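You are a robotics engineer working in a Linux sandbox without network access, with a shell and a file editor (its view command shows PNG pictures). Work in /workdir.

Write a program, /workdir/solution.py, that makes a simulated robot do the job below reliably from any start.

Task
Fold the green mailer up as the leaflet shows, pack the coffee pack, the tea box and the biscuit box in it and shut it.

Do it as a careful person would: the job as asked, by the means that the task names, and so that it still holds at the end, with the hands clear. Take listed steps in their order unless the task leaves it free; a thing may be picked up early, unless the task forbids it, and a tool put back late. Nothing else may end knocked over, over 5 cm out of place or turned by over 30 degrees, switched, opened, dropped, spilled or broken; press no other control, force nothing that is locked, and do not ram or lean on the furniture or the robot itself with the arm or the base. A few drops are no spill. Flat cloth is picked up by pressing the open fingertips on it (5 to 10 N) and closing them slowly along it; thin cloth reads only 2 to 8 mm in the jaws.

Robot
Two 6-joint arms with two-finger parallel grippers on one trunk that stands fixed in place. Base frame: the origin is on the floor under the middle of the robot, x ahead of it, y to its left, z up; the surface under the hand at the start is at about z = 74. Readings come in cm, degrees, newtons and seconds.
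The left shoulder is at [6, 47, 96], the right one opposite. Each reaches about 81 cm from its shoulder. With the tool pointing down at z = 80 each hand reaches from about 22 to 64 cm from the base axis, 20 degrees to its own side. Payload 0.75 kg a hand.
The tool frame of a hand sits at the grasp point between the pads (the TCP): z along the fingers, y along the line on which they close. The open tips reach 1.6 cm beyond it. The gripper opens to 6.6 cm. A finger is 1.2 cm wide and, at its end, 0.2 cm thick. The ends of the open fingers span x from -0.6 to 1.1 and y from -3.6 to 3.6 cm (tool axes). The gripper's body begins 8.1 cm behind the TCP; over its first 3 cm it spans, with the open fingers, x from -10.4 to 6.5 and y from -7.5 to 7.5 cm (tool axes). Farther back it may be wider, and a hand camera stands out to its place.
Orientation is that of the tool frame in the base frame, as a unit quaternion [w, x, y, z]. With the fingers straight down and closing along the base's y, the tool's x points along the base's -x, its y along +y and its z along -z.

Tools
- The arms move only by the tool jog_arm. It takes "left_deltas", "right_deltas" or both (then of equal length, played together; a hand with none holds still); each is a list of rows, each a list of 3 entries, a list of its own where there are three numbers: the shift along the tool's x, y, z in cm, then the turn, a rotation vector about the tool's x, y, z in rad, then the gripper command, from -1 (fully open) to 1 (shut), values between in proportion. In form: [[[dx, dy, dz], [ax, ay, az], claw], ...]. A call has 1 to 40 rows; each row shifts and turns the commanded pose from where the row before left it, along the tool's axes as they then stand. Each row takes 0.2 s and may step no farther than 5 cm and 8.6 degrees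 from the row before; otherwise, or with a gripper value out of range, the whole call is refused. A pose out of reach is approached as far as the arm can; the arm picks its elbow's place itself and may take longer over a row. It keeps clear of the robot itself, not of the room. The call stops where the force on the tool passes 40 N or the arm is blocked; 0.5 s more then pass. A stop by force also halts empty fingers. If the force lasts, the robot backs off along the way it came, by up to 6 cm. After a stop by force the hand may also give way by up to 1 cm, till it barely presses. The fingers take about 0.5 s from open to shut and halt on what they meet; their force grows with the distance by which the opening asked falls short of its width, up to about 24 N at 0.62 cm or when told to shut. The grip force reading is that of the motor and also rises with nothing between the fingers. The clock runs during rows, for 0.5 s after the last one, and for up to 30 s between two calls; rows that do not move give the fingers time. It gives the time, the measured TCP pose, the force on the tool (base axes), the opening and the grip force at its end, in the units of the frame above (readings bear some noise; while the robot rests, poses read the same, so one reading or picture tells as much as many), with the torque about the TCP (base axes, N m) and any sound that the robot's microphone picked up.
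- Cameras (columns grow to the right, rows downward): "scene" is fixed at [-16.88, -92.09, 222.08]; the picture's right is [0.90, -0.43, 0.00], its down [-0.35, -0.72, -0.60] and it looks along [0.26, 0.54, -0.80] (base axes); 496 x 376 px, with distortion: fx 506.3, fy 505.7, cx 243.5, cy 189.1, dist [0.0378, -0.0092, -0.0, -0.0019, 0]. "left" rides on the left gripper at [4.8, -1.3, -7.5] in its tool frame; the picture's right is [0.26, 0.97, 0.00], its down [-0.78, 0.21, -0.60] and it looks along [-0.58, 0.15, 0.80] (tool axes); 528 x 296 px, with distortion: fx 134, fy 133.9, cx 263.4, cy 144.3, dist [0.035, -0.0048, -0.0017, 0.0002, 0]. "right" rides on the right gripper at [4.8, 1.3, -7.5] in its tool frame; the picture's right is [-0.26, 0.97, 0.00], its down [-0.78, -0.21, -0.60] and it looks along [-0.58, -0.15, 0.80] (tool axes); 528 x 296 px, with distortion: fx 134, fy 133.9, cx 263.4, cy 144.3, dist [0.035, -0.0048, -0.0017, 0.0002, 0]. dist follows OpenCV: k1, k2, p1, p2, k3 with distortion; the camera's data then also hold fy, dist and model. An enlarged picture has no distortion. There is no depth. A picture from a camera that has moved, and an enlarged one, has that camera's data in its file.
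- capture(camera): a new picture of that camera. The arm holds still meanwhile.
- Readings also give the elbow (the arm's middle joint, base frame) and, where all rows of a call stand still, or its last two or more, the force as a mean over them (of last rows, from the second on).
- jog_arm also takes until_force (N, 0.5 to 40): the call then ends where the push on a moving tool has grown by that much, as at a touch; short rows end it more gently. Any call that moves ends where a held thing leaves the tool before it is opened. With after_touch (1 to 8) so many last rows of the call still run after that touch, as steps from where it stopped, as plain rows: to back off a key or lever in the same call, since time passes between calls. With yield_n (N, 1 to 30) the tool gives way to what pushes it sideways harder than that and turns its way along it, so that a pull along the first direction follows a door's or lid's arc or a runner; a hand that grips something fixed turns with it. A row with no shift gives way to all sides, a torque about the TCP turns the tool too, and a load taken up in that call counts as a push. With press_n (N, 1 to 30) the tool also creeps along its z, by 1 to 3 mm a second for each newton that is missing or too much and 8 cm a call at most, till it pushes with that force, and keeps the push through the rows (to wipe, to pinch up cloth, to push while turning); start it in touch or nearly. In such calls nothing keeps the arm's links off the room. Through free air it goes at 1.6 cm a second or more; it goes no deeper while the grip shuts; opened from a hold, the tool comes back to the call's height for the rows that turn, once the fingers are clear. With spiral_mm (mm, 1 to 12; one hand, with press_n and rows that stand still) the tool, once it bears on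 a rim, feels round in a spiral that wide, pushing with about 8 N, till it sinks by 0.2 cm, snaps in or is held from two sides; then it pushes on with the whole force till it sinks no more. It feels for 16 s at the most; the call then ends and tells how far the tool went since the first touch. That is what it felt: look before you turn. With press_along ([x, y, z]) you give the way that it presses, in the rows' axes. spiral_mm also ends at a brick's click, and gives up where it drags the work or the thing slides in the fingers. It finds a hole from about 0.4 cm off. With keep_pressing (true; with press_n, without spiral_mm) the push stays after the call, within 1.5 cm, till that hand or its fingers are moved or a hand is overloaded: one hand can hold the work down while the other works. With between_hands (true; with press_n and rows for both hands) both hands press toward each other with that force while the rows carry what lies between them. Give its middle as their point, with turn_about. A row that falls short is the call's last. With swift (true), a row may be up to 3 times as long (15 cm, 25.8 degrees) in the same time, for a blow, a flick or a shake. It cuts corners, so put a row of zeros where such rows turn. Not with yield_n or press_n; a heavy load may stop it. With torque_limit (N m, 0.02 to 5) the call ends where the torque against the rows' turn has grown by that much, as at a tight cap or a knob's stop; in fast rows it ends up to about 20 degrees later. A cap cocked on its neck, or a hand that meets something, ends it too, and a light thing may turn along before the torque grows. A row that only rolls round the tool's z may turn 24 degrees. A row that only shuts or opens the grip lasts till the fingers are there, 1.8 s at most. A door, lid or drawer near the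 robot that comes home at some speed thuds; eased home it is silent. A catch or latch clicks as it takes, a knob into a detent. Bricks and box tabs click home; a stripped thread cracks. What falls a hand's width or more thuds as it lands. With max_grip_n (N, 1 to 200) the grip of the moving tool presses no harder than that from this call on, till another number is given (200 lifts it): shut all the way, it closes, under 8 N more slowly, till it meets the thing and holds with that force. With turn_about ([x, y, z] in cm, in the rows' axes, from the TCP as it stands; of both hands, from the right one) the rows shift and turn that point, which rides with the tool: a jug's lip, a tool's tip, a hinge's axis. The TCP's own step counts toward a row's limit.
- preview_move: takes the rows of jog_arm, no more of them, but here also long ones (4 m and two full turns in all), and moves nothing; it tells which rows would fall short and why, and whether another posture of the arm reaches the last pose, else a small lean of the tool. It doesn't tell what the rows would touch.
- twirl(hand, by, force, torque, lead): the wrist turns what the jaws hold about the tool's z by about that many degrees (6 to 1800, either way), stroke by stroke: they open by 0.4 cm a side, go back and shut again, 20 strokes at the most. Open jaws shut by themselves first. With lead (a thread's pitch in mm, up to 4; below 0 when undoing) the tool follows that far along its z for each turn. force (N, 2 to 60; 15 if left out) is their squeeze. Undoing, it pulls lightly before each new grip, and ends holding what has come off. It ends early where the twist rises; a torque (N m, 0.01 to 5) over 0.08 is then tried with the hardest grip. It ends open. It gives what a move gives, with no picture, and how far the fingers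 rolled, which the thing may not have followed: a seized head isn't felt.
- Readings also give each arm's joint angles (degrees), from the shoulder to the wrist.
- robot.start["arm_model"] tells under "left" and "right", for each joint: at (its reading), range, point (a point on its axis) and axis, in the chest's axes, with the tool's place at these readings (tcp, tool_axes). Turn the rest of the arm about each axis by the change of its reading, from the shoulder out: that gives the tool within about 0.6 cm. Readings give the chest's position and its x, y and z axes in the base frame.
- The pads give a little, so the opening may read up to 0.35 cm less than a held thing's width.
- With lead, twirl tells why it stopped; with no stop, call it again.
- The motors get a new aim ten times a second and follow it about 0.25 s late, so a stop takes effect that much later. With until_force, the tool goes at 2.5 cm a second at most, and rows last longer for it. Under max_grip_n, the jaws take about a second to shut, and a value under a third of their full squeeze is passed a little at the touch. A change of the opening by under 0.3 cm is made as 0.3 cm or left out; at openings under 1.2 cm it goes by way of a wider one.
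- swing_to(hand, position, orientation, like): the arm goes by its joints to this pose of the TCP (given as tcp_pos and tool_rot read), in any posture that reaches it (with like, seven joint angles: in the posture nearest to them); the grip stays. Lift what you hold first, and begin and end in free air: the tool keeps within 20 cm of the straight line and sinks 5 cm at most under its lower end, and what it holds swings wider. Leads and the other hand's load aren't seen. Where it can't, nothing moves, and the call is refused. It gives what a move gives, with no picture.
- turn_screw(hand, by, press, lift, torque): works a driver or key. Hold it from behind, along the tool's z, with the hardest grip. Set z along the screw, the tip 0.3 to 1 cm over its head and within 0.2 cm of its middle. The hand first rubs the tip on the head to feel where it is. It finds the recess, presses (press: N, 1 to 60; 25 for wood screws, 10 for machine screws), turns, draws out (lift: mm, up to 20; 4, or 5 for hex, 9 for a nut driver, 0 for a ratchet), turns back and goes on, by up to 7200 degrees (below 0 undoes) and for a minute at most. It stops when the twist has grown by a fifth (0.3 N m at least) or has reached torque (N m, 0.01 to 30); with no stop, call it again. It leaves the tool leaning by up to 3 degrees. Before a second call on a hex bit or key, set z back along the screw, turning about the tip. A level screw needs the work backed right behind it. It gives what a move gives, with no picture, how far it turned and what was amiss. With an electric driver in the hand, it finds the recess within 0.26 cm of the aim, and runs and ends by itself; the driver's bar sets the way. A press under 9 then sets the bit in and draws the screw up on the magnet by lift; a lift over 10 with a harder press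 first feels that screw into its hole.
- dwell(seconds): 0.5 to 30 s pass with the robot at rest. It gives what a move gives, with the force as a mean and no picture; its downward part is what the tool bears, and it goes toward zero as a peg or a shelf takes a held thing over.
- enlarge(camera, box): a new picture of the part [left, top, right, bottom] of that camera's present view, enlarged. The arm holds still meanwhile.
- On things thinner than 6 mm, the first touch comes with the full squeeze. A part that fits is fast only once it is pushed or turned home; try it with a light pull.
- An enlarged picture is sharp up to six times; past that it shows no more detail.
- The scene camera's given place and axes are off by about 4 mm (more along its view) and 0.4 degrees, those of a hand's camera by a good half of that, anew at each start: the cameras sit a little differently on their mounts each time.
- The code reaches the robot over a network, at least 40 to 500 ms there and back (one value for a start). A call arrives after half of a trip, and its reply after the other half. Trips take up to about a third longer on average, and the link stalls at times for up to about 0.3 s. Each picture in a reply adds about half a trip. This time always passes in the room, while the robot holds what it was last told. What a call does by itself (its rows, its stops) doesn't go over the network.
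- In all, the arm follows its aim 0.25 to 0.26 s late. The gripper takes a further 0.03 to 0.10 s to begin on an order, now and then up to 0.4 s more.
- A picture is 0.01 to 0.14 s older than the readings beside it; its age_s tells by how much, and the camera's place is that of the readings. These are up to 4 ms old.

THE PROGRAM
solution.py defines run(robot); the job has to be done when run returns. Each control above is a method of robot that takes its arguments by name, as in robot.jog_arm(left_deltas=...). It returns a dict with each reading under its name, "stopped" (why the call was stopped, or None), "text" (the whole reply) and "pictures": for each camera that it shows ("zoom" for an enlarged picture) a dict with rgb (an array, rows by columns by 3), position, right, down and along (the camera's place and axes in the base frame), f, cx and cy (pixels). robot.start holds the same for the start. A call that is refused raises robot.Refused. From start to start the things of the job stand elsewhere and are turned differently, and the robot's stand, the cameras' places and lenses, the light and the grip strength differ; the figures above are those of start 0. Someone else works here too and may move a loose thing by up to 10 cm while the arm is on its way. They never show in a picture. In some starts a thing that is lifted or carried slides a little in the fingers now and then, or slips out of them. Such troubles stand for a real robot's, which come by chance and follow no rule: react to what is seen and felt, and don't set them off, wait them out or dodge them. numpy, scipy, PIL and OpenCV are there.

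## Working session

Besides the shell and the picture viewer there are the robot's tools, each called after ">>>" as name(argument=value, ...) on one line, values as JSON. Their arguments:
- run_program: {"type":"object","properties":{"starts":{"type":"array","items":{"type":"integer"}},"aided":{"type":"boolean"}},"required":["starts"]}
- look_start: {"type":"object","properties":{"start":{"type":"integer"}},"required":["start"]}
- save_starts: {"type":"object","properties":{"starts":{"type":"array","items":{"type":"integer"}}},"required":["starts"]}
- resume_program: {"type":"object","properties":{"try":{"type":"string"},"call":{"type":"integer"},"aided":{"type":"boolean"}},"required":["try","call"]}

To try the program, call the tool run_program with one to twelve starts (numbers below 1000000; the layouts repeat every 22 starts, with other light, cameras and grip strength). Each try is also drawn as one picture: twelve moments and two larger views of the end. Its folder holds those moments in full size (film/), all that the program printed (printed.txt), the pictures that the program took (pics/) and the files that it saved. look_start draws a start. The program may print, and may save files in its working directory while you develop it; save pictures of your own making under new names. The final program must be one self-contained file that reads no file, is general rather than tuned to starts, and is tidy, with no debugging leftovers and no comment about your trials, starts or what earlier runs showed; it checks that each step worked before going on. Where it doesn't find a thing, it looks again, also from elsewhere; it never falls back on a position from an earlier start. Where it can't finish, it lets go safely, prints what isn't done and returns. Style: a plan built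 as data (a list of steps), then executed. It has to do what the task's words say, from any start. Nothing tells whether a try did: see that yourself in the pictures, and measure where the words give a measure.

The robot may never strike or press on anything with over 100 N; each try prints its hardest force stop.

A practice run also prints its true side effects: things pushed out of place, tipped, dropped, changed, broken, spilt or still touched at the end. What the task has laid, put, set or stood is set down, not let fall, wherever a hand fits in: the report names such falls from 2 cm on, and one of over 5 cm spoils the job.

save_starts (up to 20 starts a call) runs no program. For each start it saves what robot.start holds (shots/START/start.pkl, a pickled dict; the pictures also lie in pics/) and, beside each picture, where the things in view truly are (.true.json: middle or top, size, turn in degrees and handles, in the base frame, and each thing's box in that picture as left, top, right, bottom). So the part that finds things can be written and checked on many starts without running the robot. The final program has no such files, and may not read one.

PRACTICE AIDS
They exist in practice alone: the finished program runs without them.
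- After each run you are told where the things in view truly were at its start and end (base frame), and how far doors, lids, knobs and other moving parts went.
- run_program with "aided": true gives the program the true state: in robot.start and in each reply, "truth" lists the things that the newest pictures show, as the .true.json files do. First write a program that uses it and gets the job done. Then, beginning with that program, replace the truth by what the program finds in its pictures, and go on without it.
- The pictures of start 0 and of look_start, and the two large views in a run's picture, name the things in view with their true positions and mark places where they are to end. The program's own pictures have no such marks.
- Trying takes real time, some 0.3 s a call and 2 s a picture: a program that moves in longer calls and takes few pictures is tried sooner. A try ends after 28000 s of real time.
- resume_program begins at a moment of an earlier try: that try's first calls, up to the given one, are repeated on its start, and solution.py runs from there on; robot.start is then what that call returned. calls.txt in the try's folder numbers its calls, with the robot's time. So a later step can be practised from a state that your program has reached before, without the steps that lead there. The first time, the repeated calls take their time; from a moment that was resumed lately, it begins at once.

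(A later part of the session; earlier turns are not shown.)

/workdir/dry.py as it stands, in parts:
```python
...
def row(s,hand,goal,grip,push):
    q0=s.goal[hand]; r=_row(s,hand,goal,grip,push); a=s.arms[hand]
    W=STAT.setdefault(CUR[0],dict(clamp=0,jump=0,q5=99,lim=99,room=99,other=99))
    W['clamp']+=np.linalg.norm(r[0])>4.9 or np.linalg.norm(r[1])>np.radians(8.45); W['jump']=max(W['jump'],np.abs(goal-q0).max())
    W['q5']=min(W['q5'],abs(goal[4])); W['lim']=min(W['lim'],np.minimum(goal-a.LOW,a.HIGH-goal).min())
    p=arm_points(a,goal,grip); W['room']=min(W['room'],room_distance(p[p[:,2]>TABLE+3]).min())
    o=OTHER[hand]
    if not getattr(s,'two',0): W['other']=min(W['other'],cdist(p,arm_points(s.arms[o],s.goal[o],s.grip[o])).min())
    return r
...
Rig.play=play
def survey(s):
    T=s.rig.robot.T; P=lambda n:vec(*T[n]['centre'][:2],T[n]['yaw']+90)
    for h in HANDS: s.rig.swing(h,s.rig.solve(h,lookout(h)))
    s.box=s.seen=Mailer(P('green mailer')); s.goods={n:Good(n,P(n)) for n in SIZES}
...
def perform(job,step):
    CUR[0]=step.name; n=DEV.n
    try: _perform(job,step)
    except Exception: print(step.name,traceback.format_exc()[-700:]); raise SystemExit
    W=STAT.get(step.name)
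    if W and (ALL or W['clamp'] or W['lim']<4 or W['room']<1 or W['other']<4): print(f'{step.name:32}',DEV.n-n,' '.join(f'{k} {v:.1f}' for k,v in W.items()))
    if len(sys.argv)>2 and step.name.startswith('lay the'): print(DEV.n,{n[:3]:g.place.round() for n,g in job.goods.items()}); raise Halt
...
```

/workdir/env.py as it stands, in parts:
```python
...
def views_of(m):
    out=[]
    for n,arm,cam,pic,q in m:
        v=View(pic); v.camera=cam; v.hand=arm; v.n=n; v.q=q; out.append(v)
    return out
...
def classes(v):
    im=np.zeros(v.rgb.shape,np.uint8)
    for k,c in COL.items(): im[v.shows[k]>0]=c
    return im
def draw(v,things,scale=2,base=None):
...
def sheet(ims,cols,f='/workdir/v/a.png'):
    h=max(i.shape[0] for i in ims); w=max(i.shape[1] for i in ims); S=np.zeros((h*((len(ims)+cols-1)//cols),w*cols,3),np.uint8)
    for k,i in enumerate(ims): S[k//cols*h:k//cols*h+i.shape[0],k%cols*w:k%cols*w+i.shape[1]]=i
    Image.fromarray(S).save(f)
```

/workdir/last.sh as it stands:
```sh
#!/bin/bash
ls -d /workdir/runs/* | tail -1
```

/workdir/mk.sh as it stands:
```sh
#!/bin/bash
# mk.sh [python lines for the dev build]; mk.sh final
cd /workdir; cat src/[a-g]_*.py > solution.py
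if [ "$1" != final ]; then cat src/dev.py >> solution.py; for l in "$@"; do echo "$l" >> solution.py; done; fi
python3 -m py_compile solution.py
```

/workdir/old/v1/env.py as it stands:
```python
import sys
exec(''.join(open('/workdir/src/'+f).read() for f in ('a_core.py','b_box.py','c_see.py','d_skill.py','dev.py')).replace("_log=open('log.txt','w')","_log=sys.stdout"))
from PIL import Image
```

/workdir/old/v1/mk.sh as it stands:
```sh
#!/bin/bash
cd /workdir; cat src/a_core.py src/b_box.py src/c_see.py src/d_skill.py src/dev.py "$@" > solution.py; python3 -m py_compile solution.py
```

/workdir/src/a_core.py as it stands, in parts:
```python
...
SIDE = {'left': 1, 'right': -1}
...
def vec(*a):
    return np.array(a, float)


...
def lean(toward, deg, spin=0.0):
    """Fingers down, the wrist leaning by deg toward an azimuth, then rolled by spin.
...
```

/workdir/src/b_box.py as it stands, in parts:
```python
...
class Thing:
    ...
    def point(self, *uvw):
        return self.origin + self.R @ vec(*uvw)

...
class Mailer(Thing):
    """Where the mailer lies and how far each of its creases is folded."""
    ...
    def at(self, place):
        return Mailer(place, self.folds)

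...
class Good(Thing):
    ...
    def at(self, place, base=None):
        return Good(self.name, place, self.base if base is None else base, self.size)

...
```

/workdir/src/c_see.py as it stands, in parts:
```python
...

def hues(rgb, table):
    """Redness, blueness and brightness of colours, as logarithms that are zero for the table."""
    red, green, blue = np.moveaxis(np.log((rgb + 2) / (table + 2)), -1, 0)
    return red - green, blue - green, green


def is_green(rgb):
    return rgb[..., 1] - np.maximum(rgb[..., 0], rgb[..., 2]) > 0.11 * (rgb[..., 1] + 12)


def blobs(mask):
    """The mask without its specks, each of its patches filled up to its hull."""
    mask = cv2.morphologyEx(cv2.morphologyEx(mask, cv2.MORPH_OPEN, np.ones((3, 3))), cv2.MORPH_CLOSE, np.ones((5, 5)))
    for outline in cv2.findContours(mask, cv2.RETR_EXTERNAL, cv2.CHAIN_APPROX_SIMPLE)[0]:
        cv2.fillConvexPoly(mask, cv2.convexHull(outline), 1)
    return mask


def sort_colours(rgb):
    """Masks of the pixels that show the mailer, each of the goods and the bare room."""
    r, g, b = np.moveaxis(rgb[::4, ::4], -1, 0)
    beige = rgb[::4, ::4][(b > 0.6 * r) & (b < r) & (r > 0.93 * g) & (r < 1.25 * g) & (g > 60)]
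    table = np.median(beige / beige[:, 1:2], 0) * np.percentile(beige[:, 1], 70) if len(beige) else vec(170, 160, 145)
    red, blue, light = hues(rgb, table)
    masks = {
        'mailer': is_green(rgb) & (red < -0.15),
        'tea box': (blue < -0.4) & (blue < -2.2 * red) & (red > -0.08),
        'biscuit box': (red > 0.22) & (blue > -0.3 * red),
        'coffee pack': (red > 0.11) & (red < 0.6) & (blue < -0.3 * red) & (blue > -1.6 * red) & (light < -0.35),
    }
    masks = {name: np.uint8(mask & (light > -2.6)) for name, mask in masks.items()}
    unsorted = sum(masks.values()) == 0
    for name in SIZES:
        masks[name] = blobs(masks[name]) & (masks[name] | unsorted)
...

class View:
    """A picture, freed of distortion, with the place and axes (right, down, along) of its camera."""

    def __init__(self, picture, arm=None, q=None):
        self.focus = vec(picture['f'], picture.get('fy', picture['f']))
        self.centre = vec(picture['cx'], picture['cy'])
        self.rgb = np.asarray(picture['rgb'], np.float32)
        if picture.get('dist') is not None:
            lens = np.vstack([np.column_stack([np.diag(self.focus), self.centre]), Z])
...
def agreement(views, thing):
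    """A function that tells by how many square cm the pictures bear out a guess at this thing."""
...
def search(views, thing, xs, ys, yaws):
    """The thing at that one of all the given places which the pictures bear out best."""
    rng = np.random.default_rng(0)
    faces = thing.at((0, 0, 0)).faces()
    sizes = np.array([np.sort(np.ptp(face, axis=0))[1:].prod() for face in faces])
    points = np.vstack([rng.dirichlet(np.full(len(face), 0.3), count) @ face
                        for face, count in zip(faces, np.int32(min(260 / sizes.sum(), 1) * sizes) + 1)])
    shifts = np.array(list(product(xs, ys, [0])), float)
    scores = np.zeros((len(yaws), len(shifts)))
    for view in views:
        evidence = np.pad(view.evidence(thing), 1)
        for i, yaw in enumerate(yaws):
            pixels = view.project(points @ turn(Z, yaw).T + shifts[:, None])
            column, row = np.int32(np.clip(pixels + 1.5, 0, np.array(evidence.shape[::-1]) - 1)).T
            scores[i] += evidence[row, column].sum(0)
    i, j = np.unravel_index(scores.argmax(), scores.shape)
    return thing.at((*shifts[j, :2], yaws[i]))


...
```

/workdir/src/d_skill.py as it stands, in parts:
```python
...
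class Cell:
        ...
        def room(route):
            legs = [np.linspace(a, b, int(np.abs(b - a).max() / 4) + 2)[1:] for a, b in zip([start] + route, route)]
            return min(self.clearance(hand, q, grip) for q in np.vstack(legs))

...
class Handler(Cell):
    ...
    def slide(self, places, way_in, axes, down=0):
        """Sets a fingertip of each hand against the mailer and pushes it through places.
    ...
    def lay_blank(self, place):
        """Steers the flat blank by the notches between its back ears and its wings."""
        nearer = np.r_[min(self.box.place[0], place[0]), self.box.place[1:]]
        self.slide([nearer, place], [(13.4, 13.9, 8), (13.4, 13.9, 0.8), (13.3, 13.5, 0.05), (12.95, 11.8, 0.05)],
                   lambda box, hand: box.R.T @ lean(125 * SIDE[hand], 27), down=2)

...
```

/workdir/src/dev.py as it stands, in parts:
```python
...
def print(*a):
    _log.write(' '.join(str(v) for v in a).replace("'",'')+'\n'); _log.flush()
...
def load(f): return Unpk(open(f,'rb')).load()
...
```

View /workdir/v/a.png

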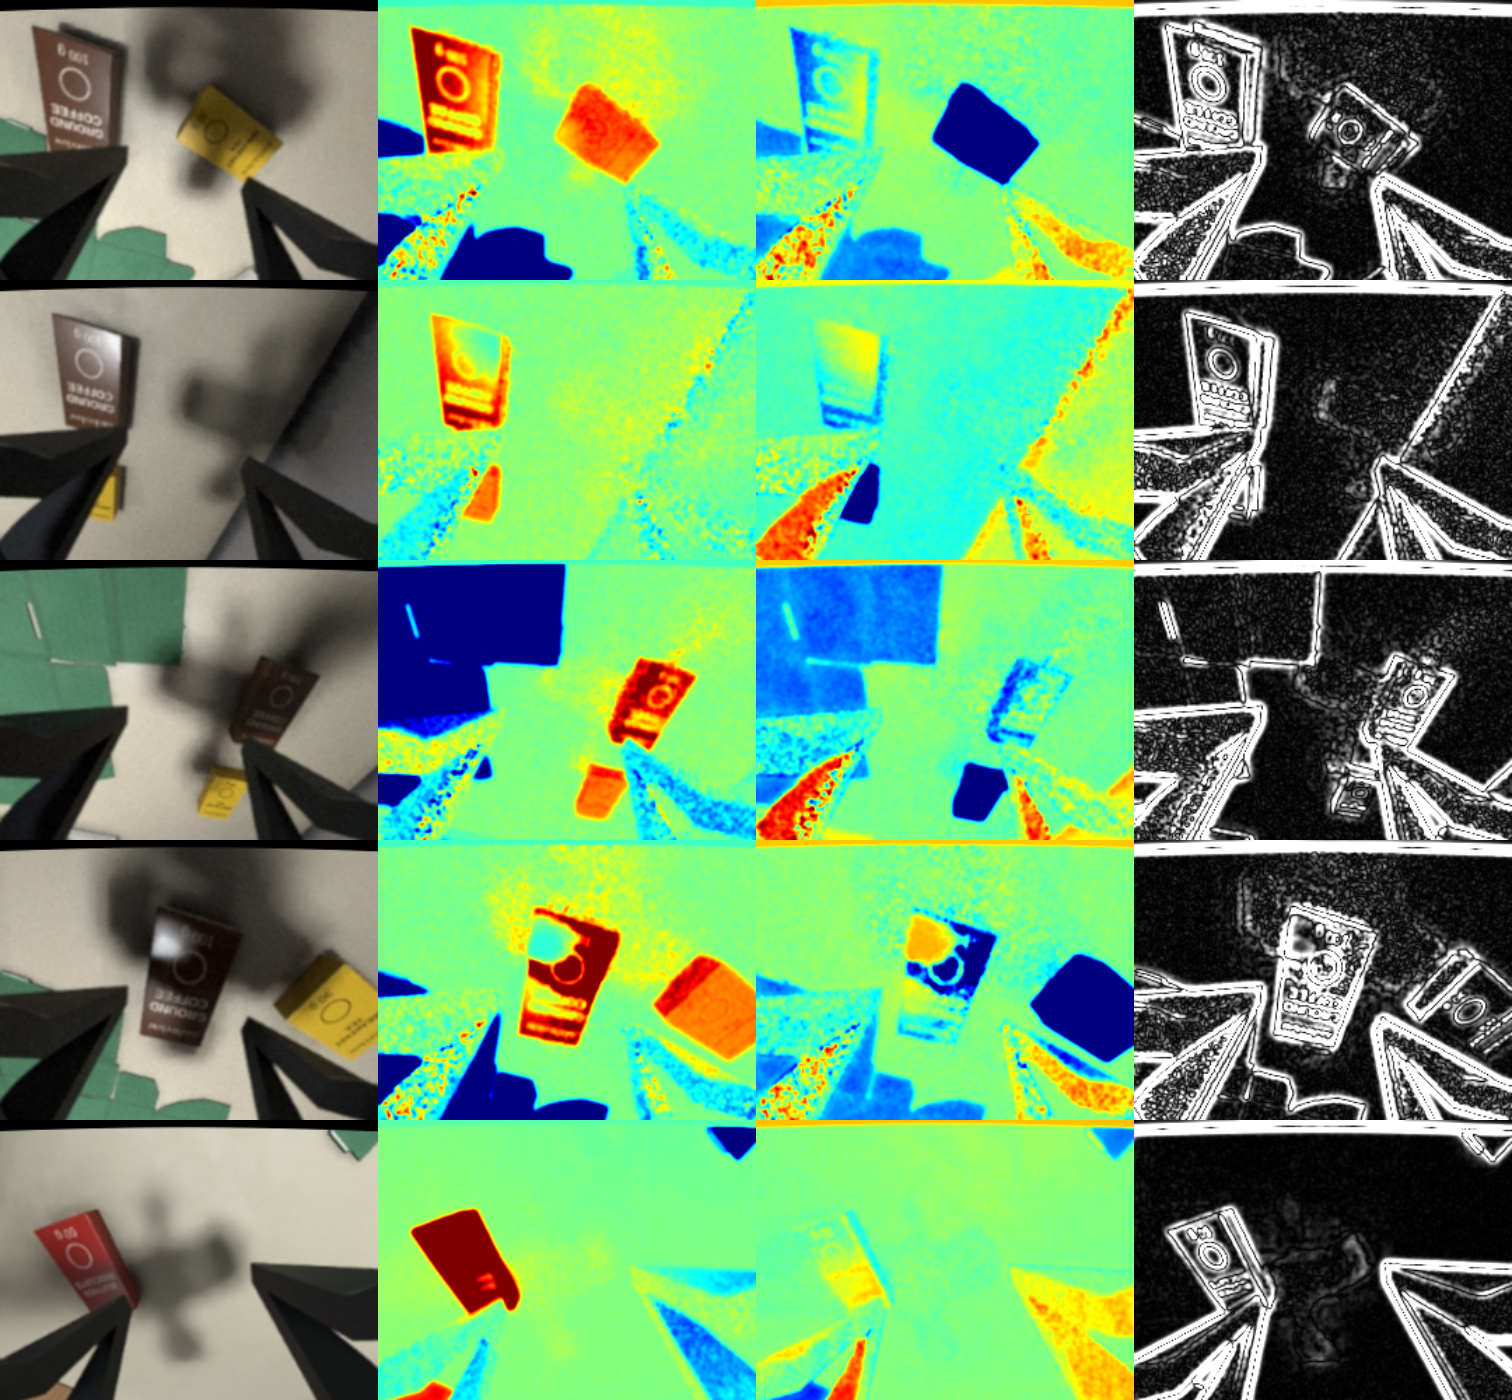

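```bash
cd /workdir && cat > sub.py <<'E'
def sub(f,a,b,n=1):
    f={'a':'a_core','b':'b_box','c':'c_see','d':'d_skill','e':'e_fold','f':'f_pack','g':'g_plan','v':'dev'}[f]; f=f'/workdir/src/{f}.py'
    s=open(f).read(); assert a in s,(f,a); open(f,'w').write(s.replace(a,b) if n==0 else s.replace(a,b,n))
def between(f,a,b,new):
    f={'a':'a_core','b':'b_box','c':'c_see','d':'d_skill','e':'e_fold','f':'f_pack','g':'g_plan','v':'dev'}[f]; f=f'/workdir/src/{f}.py'
    s=open(f).read(); i=s.index(a); j=s.index(b,i+1) if b else len(s); open(f,'w').write(s[:i]+new+s[j:])
E
python3 - <<'E'
from sub import *
between('c','def hues(','def is_green','''def hues(rgb):
    """Redness, blueness and brightness of a picture, as logarithms that are zero for the table."""
    r, g, b = np.moveaxis(rgb[::4, ::4], -1, 0)
    beige = rgb[::4, ::4][(b > 0.6 * r) & (b < r) & (r > 0.93 * g) & (r < 1.25 * g) & (g > 60)]
    table = np.median(beige / beige[:, 1:2], 0) * np.percentile(beige[:, 1], 70) if len(beige) else vec(170, 160, 145)
    red, green, blue = np.moveaxis(np.log((cv2.GaussianBlur(rgb, (0, 0), 0.7) + 10) / (table + 10)), -1, 0)
    return red - green, blue - green, green


''')
between('c','def blobs(','class View','''def blobs(mask):
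    """The mask without its specks, each of its patches filled up to its hull."""
    mask = cv2.morphologyEx(np.uint8(mask), cv2.MORPH_OPEN, np.ones((3, 3)))
    mask = cv2.morphologyEx(mask, cv2.MORPH_CLOSE, np.ones((5, 5)))
    for outline in cv2.findContours(mask, cv2.RETR_EXTERNAL, cv2.CHAIN_APPROX_SIMPLE)[0]:
        cv2.fillConvexPoly(mask, cv2.convexHull(outline), 1)
    return mask > 0


def sort_colours(rgb):
    """Masks of the pixels that show the mailer, each of the goods and the bare room."""
    red, blue, light = hues(rgb)
    green = is_green(rgb) & (red < -0.13) & (light > -2.2)
    yellow = blobs((blue < -0.35) & (blue < -2.2 * red) & (red > -0.08)) & ~green
    scarlet = blobs((red > 0.38) & (blue > -0.3 * red)) & ~green & ~yellow
    fringed = cv2.dilate(np.uint8(yellow | scarlet), np.ones((3, 3))) > 0
    brown = blobs((red > 0.075 - 0.015 * light) & (blue > -2.2 * red) & ~fringed) & ~green & ~fringed
    bare = (np.abs(red) < 0.1) & (np.abs(blue + 0.04) < 0.17) & (light > -1.3) & ~(green | yellow | scarlet | brown)
    masks = {'mailer': green, 'tea box': yellow, 'biscuit box': scarlet, 'coffee pack': brown, 'bare': bare}
    return {name: np.uint8(mask) for name, mask in masks.items()}


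''')
sub('c','''    i, j = np.unravel_index(scores.argmax(), scores.shape)
    return thing.at((*shifts[j, :2], yaws[i]))
''','''    guesses = [thing.at((*shifts[j, :2], yaw)) for j, yaw in zip(scores.argmax(1), yaws)]
    return max(guesses, key=agreement(views, guesses[scores.max(1).argmax()]))
''')
sub('d','''        nearer = np.r_[min(self.box.place[0], place[0]), self.box.place[1:]]
        self.slide([nearer, place], [(13.4, 13.9, 8), (13.4, 13.9, 0.8), (13.3, 13.5, 0.05), (12.95, 11.8, 0.05)],
                   lambda box, hand: box.R.T @ lean(125 * SIDE[hand], 27), down=2)''','''        def axes(box, hand):
            x, y, _ = self.rig.arms[hand].shoulder - box.point(13, 12 * SIDE[hand], 0)
            return box.R.T @ lean(np.degrees(np.arctan2(y, x)), np.interp(np.hypot(x, y), [46, 72], [0, 45]))

        nearer = np.r_[min(self.box.place[0], place[0]), self.box.place[1:]]
        self.slide([nearer, place], [(13.4, 13.9, 8), (13.4, 13.9, 0.8), (13.3, 13.5, 0.05), (12.95, 11.8, 0.05)],
                   axes, down=2)''')
E
cat > t2.py <<'E'
exec(open('/workdir/env.py').read())
def pic(f):
    p=json.load(open(f[:-4]+'.json')); p['rgb']=np.array(Image.open(f).convert('RGB')); return p
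for R in ('runs/059_start5/','runs/060_start5/'):
    F=sorted(glob.glob(R+'pics/*.png'))[3:24]; V=[View(pic(f)) for f in F]
    for vs in ([V[20]]+V[:20:5],[V[20]],V[:20:5]):
        t=time.time(); b=search(vs,Mailer((0,0,0)),np.arange(16, 52, 2), np.arange(-20, 25, 2), np.arange(-180, 180, 5)); print(b.place,round(time.time()-t,1))
sheet([draw(v,[],1,classes(v)) for v in [V[20]]+V[:20:5]]+[draw(V[20],[],1)],3)
E
python3 t2.py; sed -i "s/W\['q5'\]=min(W\['q5'\],abs(goal\[4\]))/W['q5']=min(W['q5'],abs(goal[4]) if not getattr(s,'free',0) else 99)/; s/^def survey(s):/_steer=Rig.steer\ndef steer(s,*a,**k):\n    s.free=1; _steer(s,*a,**k); s.free=0\nRig.steer=steer\ndef survey(s):/; s/ALL or W\['clamp'\]/ALL or W['q5']<20 or W['clamp']/" dry.py; python3 dry.py 5; python3 dry.py $(seq 0 19) | grep -v "^start\|^[0-9]"
```

```text
[28.  6. 10.] 5.7
[30.  6.  5.] 1.4
[28.  8. 10.] 4.2
[28.  6. 10.] 3.9
[30.  6.  5.] 0.8
[28.  8. 10.] 3.4
start 5
set the tea box aside            11 clamp 0.0 jump 6.0 q5 42.8 lim 26.0 room 3.1 other 59.7
set the biscuit box aside        11 clamp 0.0 jump 7.8 q5 22.5 lim 26.0 room 3.2 other 66.3
set the coffee pack aside        10 clamp 0.0 jump 6.5 q5 27.5 lim 26.0 room 3.3 other 61.2
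lay the blank straight           7 clamp 0.0 jump 4.8 q5 33.6 lim 21.2 room 3.1 other 6.6
lift the right wing              14 clamp 0.0 jump 6.7 q5 48.8 lim 4.7 room 3.0 other 4.2
raise the back wall              24 clamp 0.0 jump 10.3 q5 19.6 lim 9.9 room 1.7 other 10.4
push the blank outward           7 clamp 0.0 jump 8.2 q5 28.4 lim 30.8 room 0.9 other 27.2
   route #99 right 2 4.5 1.3 8.8 [ 31.  12. 102.  15.  59.  24.]
lift the front wall              14 clamp 0.0 jump 8.5 q5 37.7 lim 9.9 room 3.0 other 2.3
raise the front wall             10 clamp 0.0 jump 8.6 q5 41.5 lim 10.5 room 2.9 other 1.4
fold the right back ear in       12 clamp 0.0 jump 7.0 q5 23.1 lim 9.8 room 1.9 other 11.8
fold the right front ear in      5 clamp 0.0 jump 7.3 q5 35.8 lim 30.1 room 3.3 other 5.5
fold the left back ear in        15 clamp 0.0 jump 7.4 q5 17.0 lim 7.3 room 1.9 other 11.8
fold the left front ear in       5 clamp 0.0 jump 7.3 q5 38.1 lim 25.5 room 3.3 other 5.5
curl the left side               12 clamp 0.0 jump 8.9 q5 21.1 lim 26.7 room 3.0 other 4.3
roll and lock the left side      15 clamp 0.0 jump 8.5 q5 30.6 lim 24.4 room 3.2 other 4.4
lean the lid back                5 clamp 0.0 jump 6.3 q5 16.9 lim 19.5 room 10.0 other 8.2
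curl the right side              22 clamp 0.0 jump 8.8 q5 21.1 lim 26.0 room 3.0 other 4.3
roll and lock the right side     15 clamp 0.0 jump 8.7 q5 29.6 lim 29.2 room 3.2 other 4.4
set the tray straight            9 clamp 0.0 jump 6.6 q5 23.5 lim 26.0 room 3.8 other 21.8
pack the tea box                 13 clamp 0.0 jump 8.1 q5 41.5 lim 17.9 room 3.3 other 30.9
push the tea box to its wall     6 clamp 0.0 jump 7.5 q5 50.0 lim 11.3 room 3.1 other 34.6
pack the biscuit box             12 clamp 0.0 jump 9.3 q5 37.4 lim 17.8 room 3.1 other 33.2
push the biscuit box to its wall 6 clamp 0.0 jump 7.5 q5 50.3 lim 10.9 room 3.1 other 34.4
pack the coffee pack             12 clamp 0.0 jump 11.0 q5 41.5 lim 12.3 room 3.0 other 33.0
crease the flap                  21 clamp 0.0 jump 6.5 q5 28.7 lim 14.8 room 4.4 other 15.2
fold the wings in                19 clamp 0.0 jump 12.7 q5 5.7 lim 11.6 room 3.4 other 2.4
draw the box near                7 clamp 0.0 jump 10.1 q5 36.3 lim 1.1 room 0.3 other 17.0
tuck the flap in                 9 clamp 0.0 jump 8.6 q5 37.4 lim 10.4 room 3.4 other 4.1
press the lid shut               7 clamp 0.0 jump 5.7 q5 47.7 lim 26.0 room 4.9 other 28.5
[] 337
lay the blank straight           7 clamp 0.0 jump 4.8 q5 38.6 lim 24.3 room 3.1 other 4.0
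set the coffee pack aside        10 clamp 0.0 jump 6.4 q5 39.4 lim 26.0 room 0.7 other 64.3
```

```bash
cd /workdir && ./mk.sh "DEV.resume='/workdir/runs/060_start5/state_143.pkl'"
```

```text
(no output)
```

>>> resume_program(try="060_start5", call=143, aided=true)

```text
start 5: the program ran to its end; ended at 881 s after 235 calls; force stops 4, the hardest at 40 N; side effects: none; picture: runs/061_start5/film.png
truly, at the start (base frame, cm): green mailer middle [28.8, 5.4, 74.1], turned -80.0 degrees; coffee pack middle [33.4, 35.1, 75.6], turned -163.0 degrees; green mailer inside top [29.2, 5.5, 74.3], turned -80.0 degrees; tea box middle [45.6, 30.5, 75.5], turned -164.0 degrees; biscuit box middle [27.5, -37.1, 75.3], turned -123.0 degrees; green mailer right outer wall middle [31.1, -7.9, 74.1], turned to 0.0 degrees (shut 90.0, open 0.0); green mailer right back ear middle [40.0, -5.6, 74.1], turned to 0.0 degrees (shut 90.0, open 0.0); green mailer right wall top middle [31.7, -11.3, 74.1], turned to 0.0 degrees (shut 90.0, open 0.0); green mailer right inner wall middle [32.3, -14.7, 74.1], turned to 0.0 degrees (shut 90.0, open 0.0); green mailer right front ear middle [22.0, -8.7, 74.1], turned to -0.0 degrees (shut 90.0, open 0.0); green mailer back wall middle [38.0, 7.0, 74.1], turned to -0.0 degrees (shut 90.0, open 0.0); green mailer right lid wing middle [49.1, -2.8, 74.1], turned to 0.0 degrees (shut 90.0, open 0.0); green mailer front wall middle [19.7, 3.9, 74.1], turned to 0.0 degrees (shut 90.0, open 0.0); green mailer left back ear middle [35.7, 19.5, 74.1], turned to 0.0 degrees (shut 90.0, open 0.0); green mailer lid middle [47.0, 8.5, 74.1], turned to -0.0 degrees (shut 90.0, open 0.0); green mailer left inner wall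 middle [25.4, 25.5, 74.1], turned to 0.0 degrees (shut 90.0, open 0.0)
truly, at the end (base frame, cm): green mailer middle [42.3, -3.2, 74.1], turned -103.0 degrees; coffee pack middle [31.6, 39.6, 75.6], turned -89.0 degrees; green mailer inside top [42.7, -3.3, 74.3], turned -103.0 degrees; tea box middle [45.6, 39.7, 75.5], turned -89.0 degrees; biscuit box middle [30.5, -38.7, 75.3], turned -89.0 degrees; green mailer right inner wall middle [37.6, -23.0, 74.2], turned to 0.2 degrees (shut 90.0, open 0.0); green mailer right wall top middle [38.4, -19.7, 74.2], turned to 0.2 degrees (shut 90.0, open 0.0); green mailer right lid wing middle [52.1, -17.4, 84.6], turned to 8.4 degrees (shut 90.0, open 0.0); green mailer right front ear middle [35.9, -11.9, 77.8], turned to 91.0 degrees (shut 90.0, open 0.0); green mailer right outer wall middle [39.2, -16.3, 74.2], turned to 0.0 degrees (shut 90.0, open 0.0)
truly, parts that move: green mailer right outer wall turns from 90 (shut) to 0 (open) degrees: 0 at the start, -0.1 to 0.6 on the way, 0 at the end; green mailer right back ear turns from 90 (shut) to 0 (open) degrees: 0 at the start, -72.9 to 141.7 on the way, 83.5 at the end; green mailer right wall top turns from 90 (shut) to 0 (open) degrees: 0 at the start, -0.4 to 0.3 on the way, 0.2 at the end; green mailer right inner wall turns from 90 (shut) to 0 (open) degrees: 0 at the start, 0 to 0.5 on the way, 0.2 at the end; green mailer right front ear turns from 90 (shut) to 0 (open) degrees: -0 at the start, -0 to 153.2 on the way, 91 at the end; green mailer back wall turns from 90 (shut) to 0 (open) degrees: -0 at the start, -0 to 160.5 on the way, 56.1 at the end; green mailer right lid wing turns from 90 (shut) to 0 (open) degrees: 0 at the start, 0 to 47.3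 on the way, 8.4 at the end; green mailer front wall turns from 90 (shut) to 0 (open) degrees: 0 at the start, 0 to 127.8 on the way, 75.6 at the end
```

```bash
cd /workdir && cut -c1-220 $(./last.sh)/log.txt
```

```text
[143] lay the blank straight  t=279
   look #155 [30.5 -0.3 -3.7]  err [-0.07 -0.01  0.07] [0.99, 1.0, 0.99]  RWT=6/0
[155] lift the right wing  t=300
   off #165 r tip [18.89 -9.65  3.22] d [-0.9   1.67  0.48] F [ 1.  1. -4.] gap 6.57
   off #166 r tip [18.57 -8.64  4.86] d [-1.2   1.32 -0.36] F [-3. -1. -4.] gap 6.57
   look #173 [30.6 -0.4 -3.2]  err [-0.09  0.03  0.53] [1.0, 1.0, 0.99]  LWT=-8/-0 ROW=7/-0 RIW=-12/-0!
[173] lift the right wing  t=335
   look #191 [30.6 -0.4 -2.9]  err [-0.12 -0.03 -0.17] [0.99, 0.99, 0.99]  LFE=-6/0 LWT=-8/-0 RW=20/20 ROW=8/-0 RIW=-16/-0!
[191] raise the back wall  t=371
   look #220 [30.3 -0.3 -3.1]  err [-0.15 -0.08  0.58] [0.98, 0.98, 0.92]  FW=30/0! BW=96/160! LBE=-35/-41 LIW=-8/0 RBE=-38/-41 ROW=7/0 RIW=-15/0!
[220] push the blank outward  t=466
   look #232 [43.  -1.5 -0.9]  err [-0.13 -0.11 -0.18] [0.98, 0.97, 0.96]  LWT=9/0 LIW=-12/0! RWT=10/0! RIW=-11/0!
[232] lift the front wall  t=485
   look #250 [43.1 -1.6 -0.4]  err [-0.14 -0.13  0.29] [0.97, 0.97, 0.96]  FW=8/11 BW=88/90 LWT=9/0 LIW=-12/0! RWT=10/0 RIW=-11/0!
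[250] raise the front wall  t=530
   off #256 r tip [-1.39  3.61  4.62] d [-0.57  0.78  0.44] F [ -9. -11.   4.] gap 3.31
   route #260 right 3 0.0 -0.4 7.8 [ 31.  11. 103.  19.  58.  24.]
   look #264 [43.5 -1.7  0.6]  err [-0.2  -0.09  0.37] [0.97, 0.94, 0.94]  FW=79/75 FLAP=-8/-1 LWT=15/1! LIW=-17/0! RBE=-47/-41 RWT=9/0 RIW=-11/0!
[264] fold the right back ear in  t=582
   look #274 [42.  -1.9 12. ]  err [-0.14 -0.09  0.7 ] [0.93, 0.85]  FW=90/89 FLAP=-6/-1 LWT=20/1! LIW=-21/0!
   look #281 [42.3 -1.5 10.3]  err [ 0.43  0.03 -1.97] TILT 1 [0.88, 0.83]  FW=84/91 BW=66/63 FLAP=-20/-1! LFE=-17/0! LBE=7/-15! LWT=20/1! LIW=-21/0! RBE=89/84 RW=60/8! RWT=15/0! RIW=-6/0
   look #281 [44.5 -0.8  3.6]  err [ 2.67  0.73 -8.63] TILT 1 [0.85, 0.81] 
[281] fold the right front ear in  t=632
   look #288 [41.8 -1.7 11.9]  err [-0.03 -0.15 -0.35] TILT 1 [0.92, 0.84]  LFE=-17/0! LBE=-7/-14 LWT=24/1! LIW=-16/0! RFE=92/91 RW=65/8! RWT=19/0! RIW=-11/0!
[288] fold the left back ear in  t=665
   look #301 [ 41.9  -2.4 -11.9]  err [-0.07 -0.11 -0.22] [0.92, 0.91]  BW=55/55 FLAP=12/1! LBE=-4/-9 LW=12/0! LWT=20/1! LIW=-16/0! RW=17/8 RWT=19/0! RIW=-16/0!
   look #308 [ 41.9  -2.4 -12.2]  err [-0.03 -0.07 -0.43] [0.92, 0.91]  BW=38/44 LID=8/-1 LBE=89/85 LW=12/0! LOW=-8/0 LWT=21/1! LIW=-10/0! ROW=-5/0 RWT=23/0! RIW=-12/0!
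[308] fold the left front ear in  t=720
   look #315 [ 41.9  -2.4 -12.1]  err [-0.09 -0.06 -0.39] [0.98, 0.92]  LFE=92/90 LW=7/0 LWT=16/1! LIW=-15/0! RWT=23/0! RIW=-12/0!
[315] curl the left side  t=749
   off #324 l tip [-1.1   3.95  8.17] d [0.96 0.11 2.5 ] F [-9. 10. 24.] gap 3.31
   look #329 [ 42.2  -3.  -14.5]  err [-0.16 -0.04  0.26] [0.97, 0.9]  BW=52/52 LW=7/0 LOW=52/52 LWT=48/35! LIW=5/8 RWT=22/0!
[329] roll and lock the left side  t=783
   STOP 332 stopped in row 19 (left hand): the force on the tool passed its limit at 40 N (t
roll and lock the left side: an arm was stopped: stopped in row 19 (left hand): the force on the tool passed its limit at 40 N (the readings are from after the stop); the commanded pose is now the measured one
   look #338 [ 42.6  -3.2 -14.2]  err [-0.09 -0.09  0.56] [0.92, 0.9]  LBE=92/85 LWT=47/35! LIW=4/17! RWT=21/0! RIW=-19/0!
[338] roll and lock the left side  t=801
   STOP 341 stopped in row 21 (left hand): the force on the tool passed its limit at 40 N (t
roll and lock the left side: an arm was stopped: stopped in row 21 (left hand): the force on the tool passed its limit at 40 N (the readings are from after the stop); the commanded pose is now the measured one
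   look #347 [ 43.2  -3.6 -15.4]  err [-0.06  0.09  0.31] [0.92, 0.89]  BW=57/57 LBE=97/101 LWT=53/36! LIW=12/36! RWT=21/0! RIW=-19/0!
[347] roll and lock the left side  t=819
   look #353 [ 41.6  -2.5 -11.5]  err [-0.07 -0.05  0.24] [0.94, 0.9]  LBE=97/85! LWT=54/36! LIW=14/36! RWT=21/0! RIW=-19/0!
   STOP 356 stopped in row 19 (left hand): the force on the tool passed its limit at 40 N (t
roll and lock the left side: an arm was stopped: stopped in row 19 (left hand): the force on the tool passed its limit at 40 N (the readings are from after the stop); the commanded pose is now the measured one
   look #362 [ 42.   -3.2 -12.8]  err [-0.17 -0.24 -0.06] [0.93, 0.9]  LBE=85/104! LWT=55/36! LIW=17/36! RBE=89/84 RWT=19/0! RIW=-20/0!
[362] roll and lock the left side  t=847
   STOP 365 stopped in row 20 (left hand): the force on the tool passed its limit at 40 N (t
roll and lock the left side: an arm was stopped: stopped in row 20 (left hand): the force on the tool passed its limit at 40 N (the readings are from after the stop); the commanded pose is now the measured one
   look #371 [ 42.6  -3.5 -14.2]  err [-0.06 -0.02  0.55] [0.92, 0.9]  FW=80/90 LBE=85/101! LWT=56/36! LIW=16/36! RWT=23/0! RIW=-21/0!
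UNDONE roll and lock the left side
calls 378 pics 58 real 700 cpu 56
```

```bash
cd /workdir && ls old old/v1 2>/dev/null; grep -n "def " plan.py | cut -c1-140; grep -n "ear" plan.py | head -40 | cut -c1-220
```

```text
old:
cal1.py
cal2.py
fr1.py
fr2.py
fr3.py
geo0.py
kin.py
lay.py
lib.py
model.py
rect.py
sil.py
top.py
v1
viz.py

old/v1:
a_core.py
b_box.py
c_see.py
d_skill.py
dev.py
env.py
lib.py
mk.sh
plan.py
viz.py
3:def cloud(h,g):
11:def pdist(frames,pts,names):
17:def clear(m,h,P,touch=(),other=None,tiprad=2.0,frames=None,near=None):
40:def tree(h,P): c,_=cloud(h,P.grip); return cKDTree(P.p+c@P.R.T)
41:def tilt(tu,tv,roll):
44:def scan(keys,h,grip=SHUT,finger=0,rolls=range(-180,180,30),tus=range(-48,49,12),tvs=range(-48,49,12),cap=2.5,top=6,other=None):
60:def trace(h,items,other=None,tag='',bend=0):
68:def scan2(keys,h,grip=SHUT,finger=0,rolls=range(-180,180,30),tus=range(-36,37,12),tvs=range(-54,19,9),cap=2.5,top=4,other=None):
85:def refine(keys,h,K,grip=SHUT,finger=0,other=None,cap=2.5,smooth=0.002,rounds=3):
88:    def one(i,t,near):
93:    def cost(i,r):
17:def clear(m,h,P,touch=(),other=None,tiprad=2.0,frames=None,near=None):
18:    """min clearance; finger points within tiprad of the tip are ignored for the panels in touch"""
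19:    q=ARMS[h].joints_for(P.p,P.R,near)
50:        S=[[clear(m,h,m.pose(tip,tilt(a,b,roll),grip,finger),touch,other,frames=fr) for a,b in T] for (m,tip,touch),fr in zip(keys,FR)]
64:        c,w,q1=clear(m,h,P,touch,other,near=q)
72:        fr=m.frames(); s=[clear(m,h,m.pose(tip,tilt(*t),grip,finger),touch,other,frames=fr) for t in T]; S.append(s)
88:    def one(i,t,near):
89:        ms,tip,touch=keys[i]; r=[clear(m,h,m.pose(tip,tilt(*t),grip,finger),touch,other,frames=f,near=near) for m,f in zip(ms,FR[i])]
```

```bash
cd /workdir && cat > lk.py <<'E'
# lk.py run n1 n2 ... : the views of these looks, with the fit drawn in
exec(open('/workdir/env.py').read())
R=glob.glob(f'/workdir/runs/{sys.argv[1]}*')[0]; ims=[]; cols=0
for n in sys.argv[2:]:
    raw=n.endswith('r'); zoom=n.endswith('z'); n=n.rstrip('rz')
    d=load(f'{R}/look_{int(n):03}.pkl'); V=views_of(d['views'])[-3:]
    if zoom: V=V[-1:]
    for v in V:
        ims.append(draw(v,[] if raw or zoom else [(Mailer(*d['fit']),(255,0,0))],(400 if not zoom else 480)/v.rgb.shape[0]))
    cols=max(cols,len(V))
sheet(ims,cols if cols>1 else 3)
E
python3 lk.py 061 274r 281r 329r
```

```text
(no output)
```

View /workdir/v/a.png

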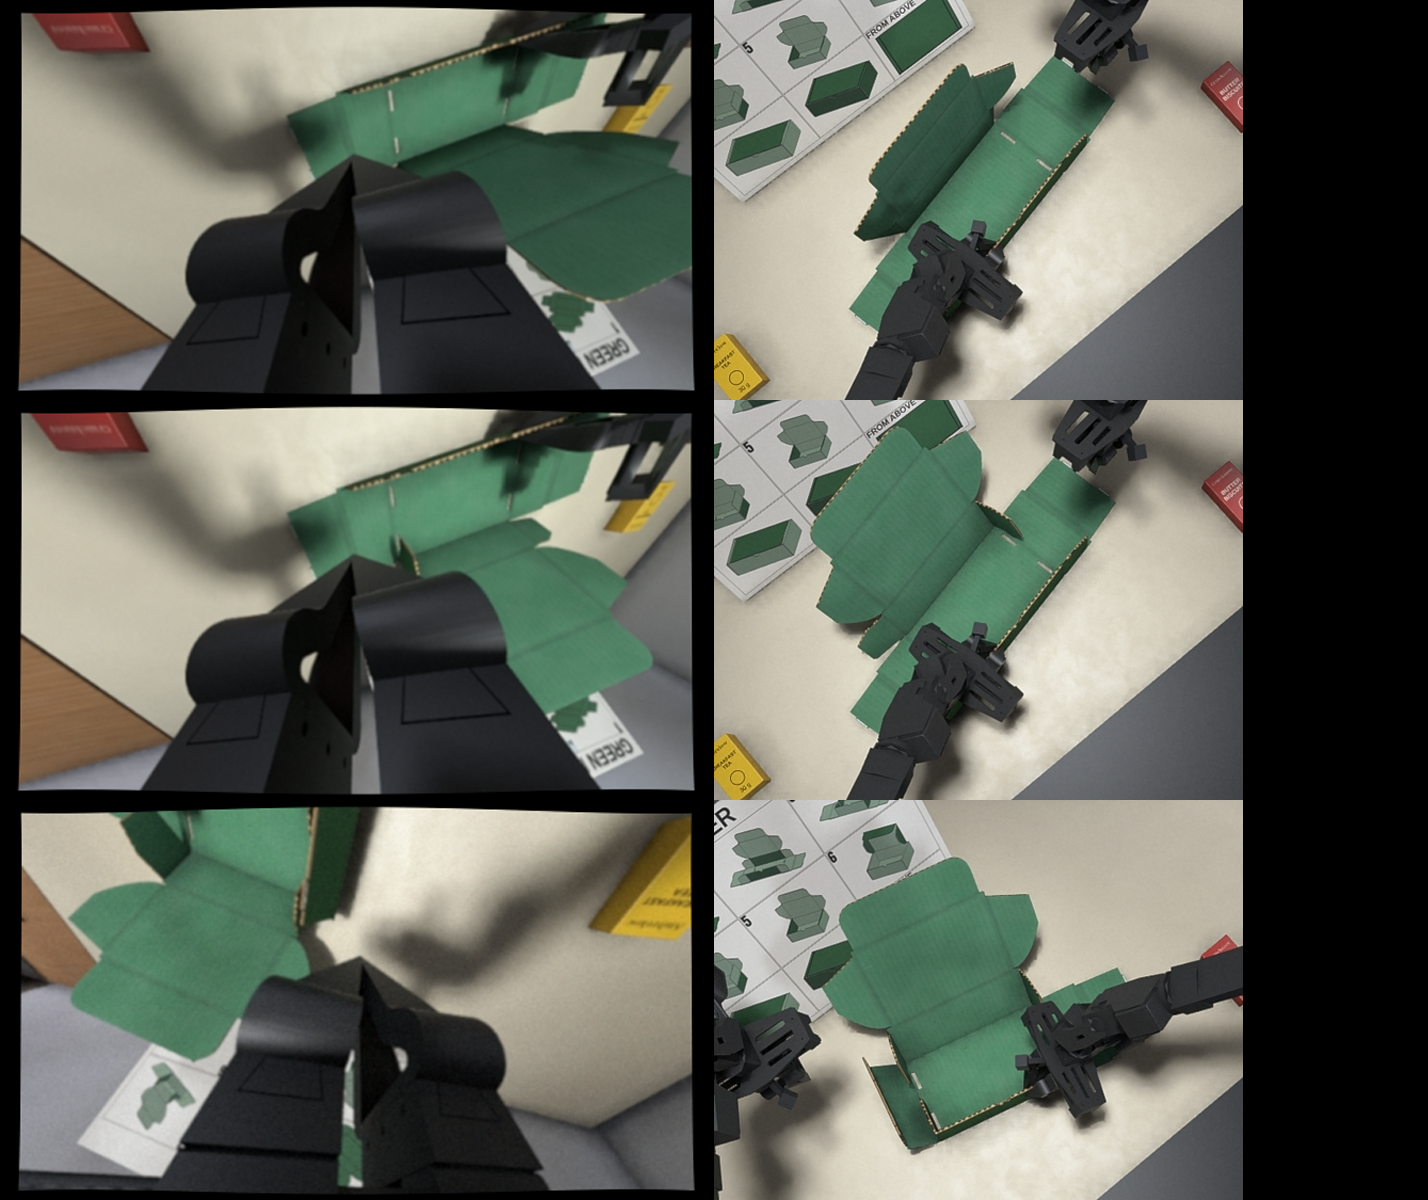

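```bash
cd /workdir && grep -l "ear" runs/0[0-5]*/solution.py | wc -l; for r in runs/0[1-5]*_start5; do if grep -q "BE=" $r/log.txt 2>/dev/null; then echo $r $(grep -o "BW=[-0-9/.]*" $r/log.txt | tr '\n' ' ' | cut -c1-120); fi; done | head -30
```

```text
48
runs/010_start5 BW=0 BW=0 BW=0 BW=0 BW=0 BW=0 BW=0 BW=0 BW=0 BW=0 BW=0
runs/011_start5
runs/016_start5
runs/024_start5
runs/025_start5
runs/031_start5 BW=66
runs/034_start5 BW=84
runs/035_start5 BW=96
runs/040_start5 BW=86 BW=79
runs/045_start5 BW=88
runs/046_start5 BW=88
```

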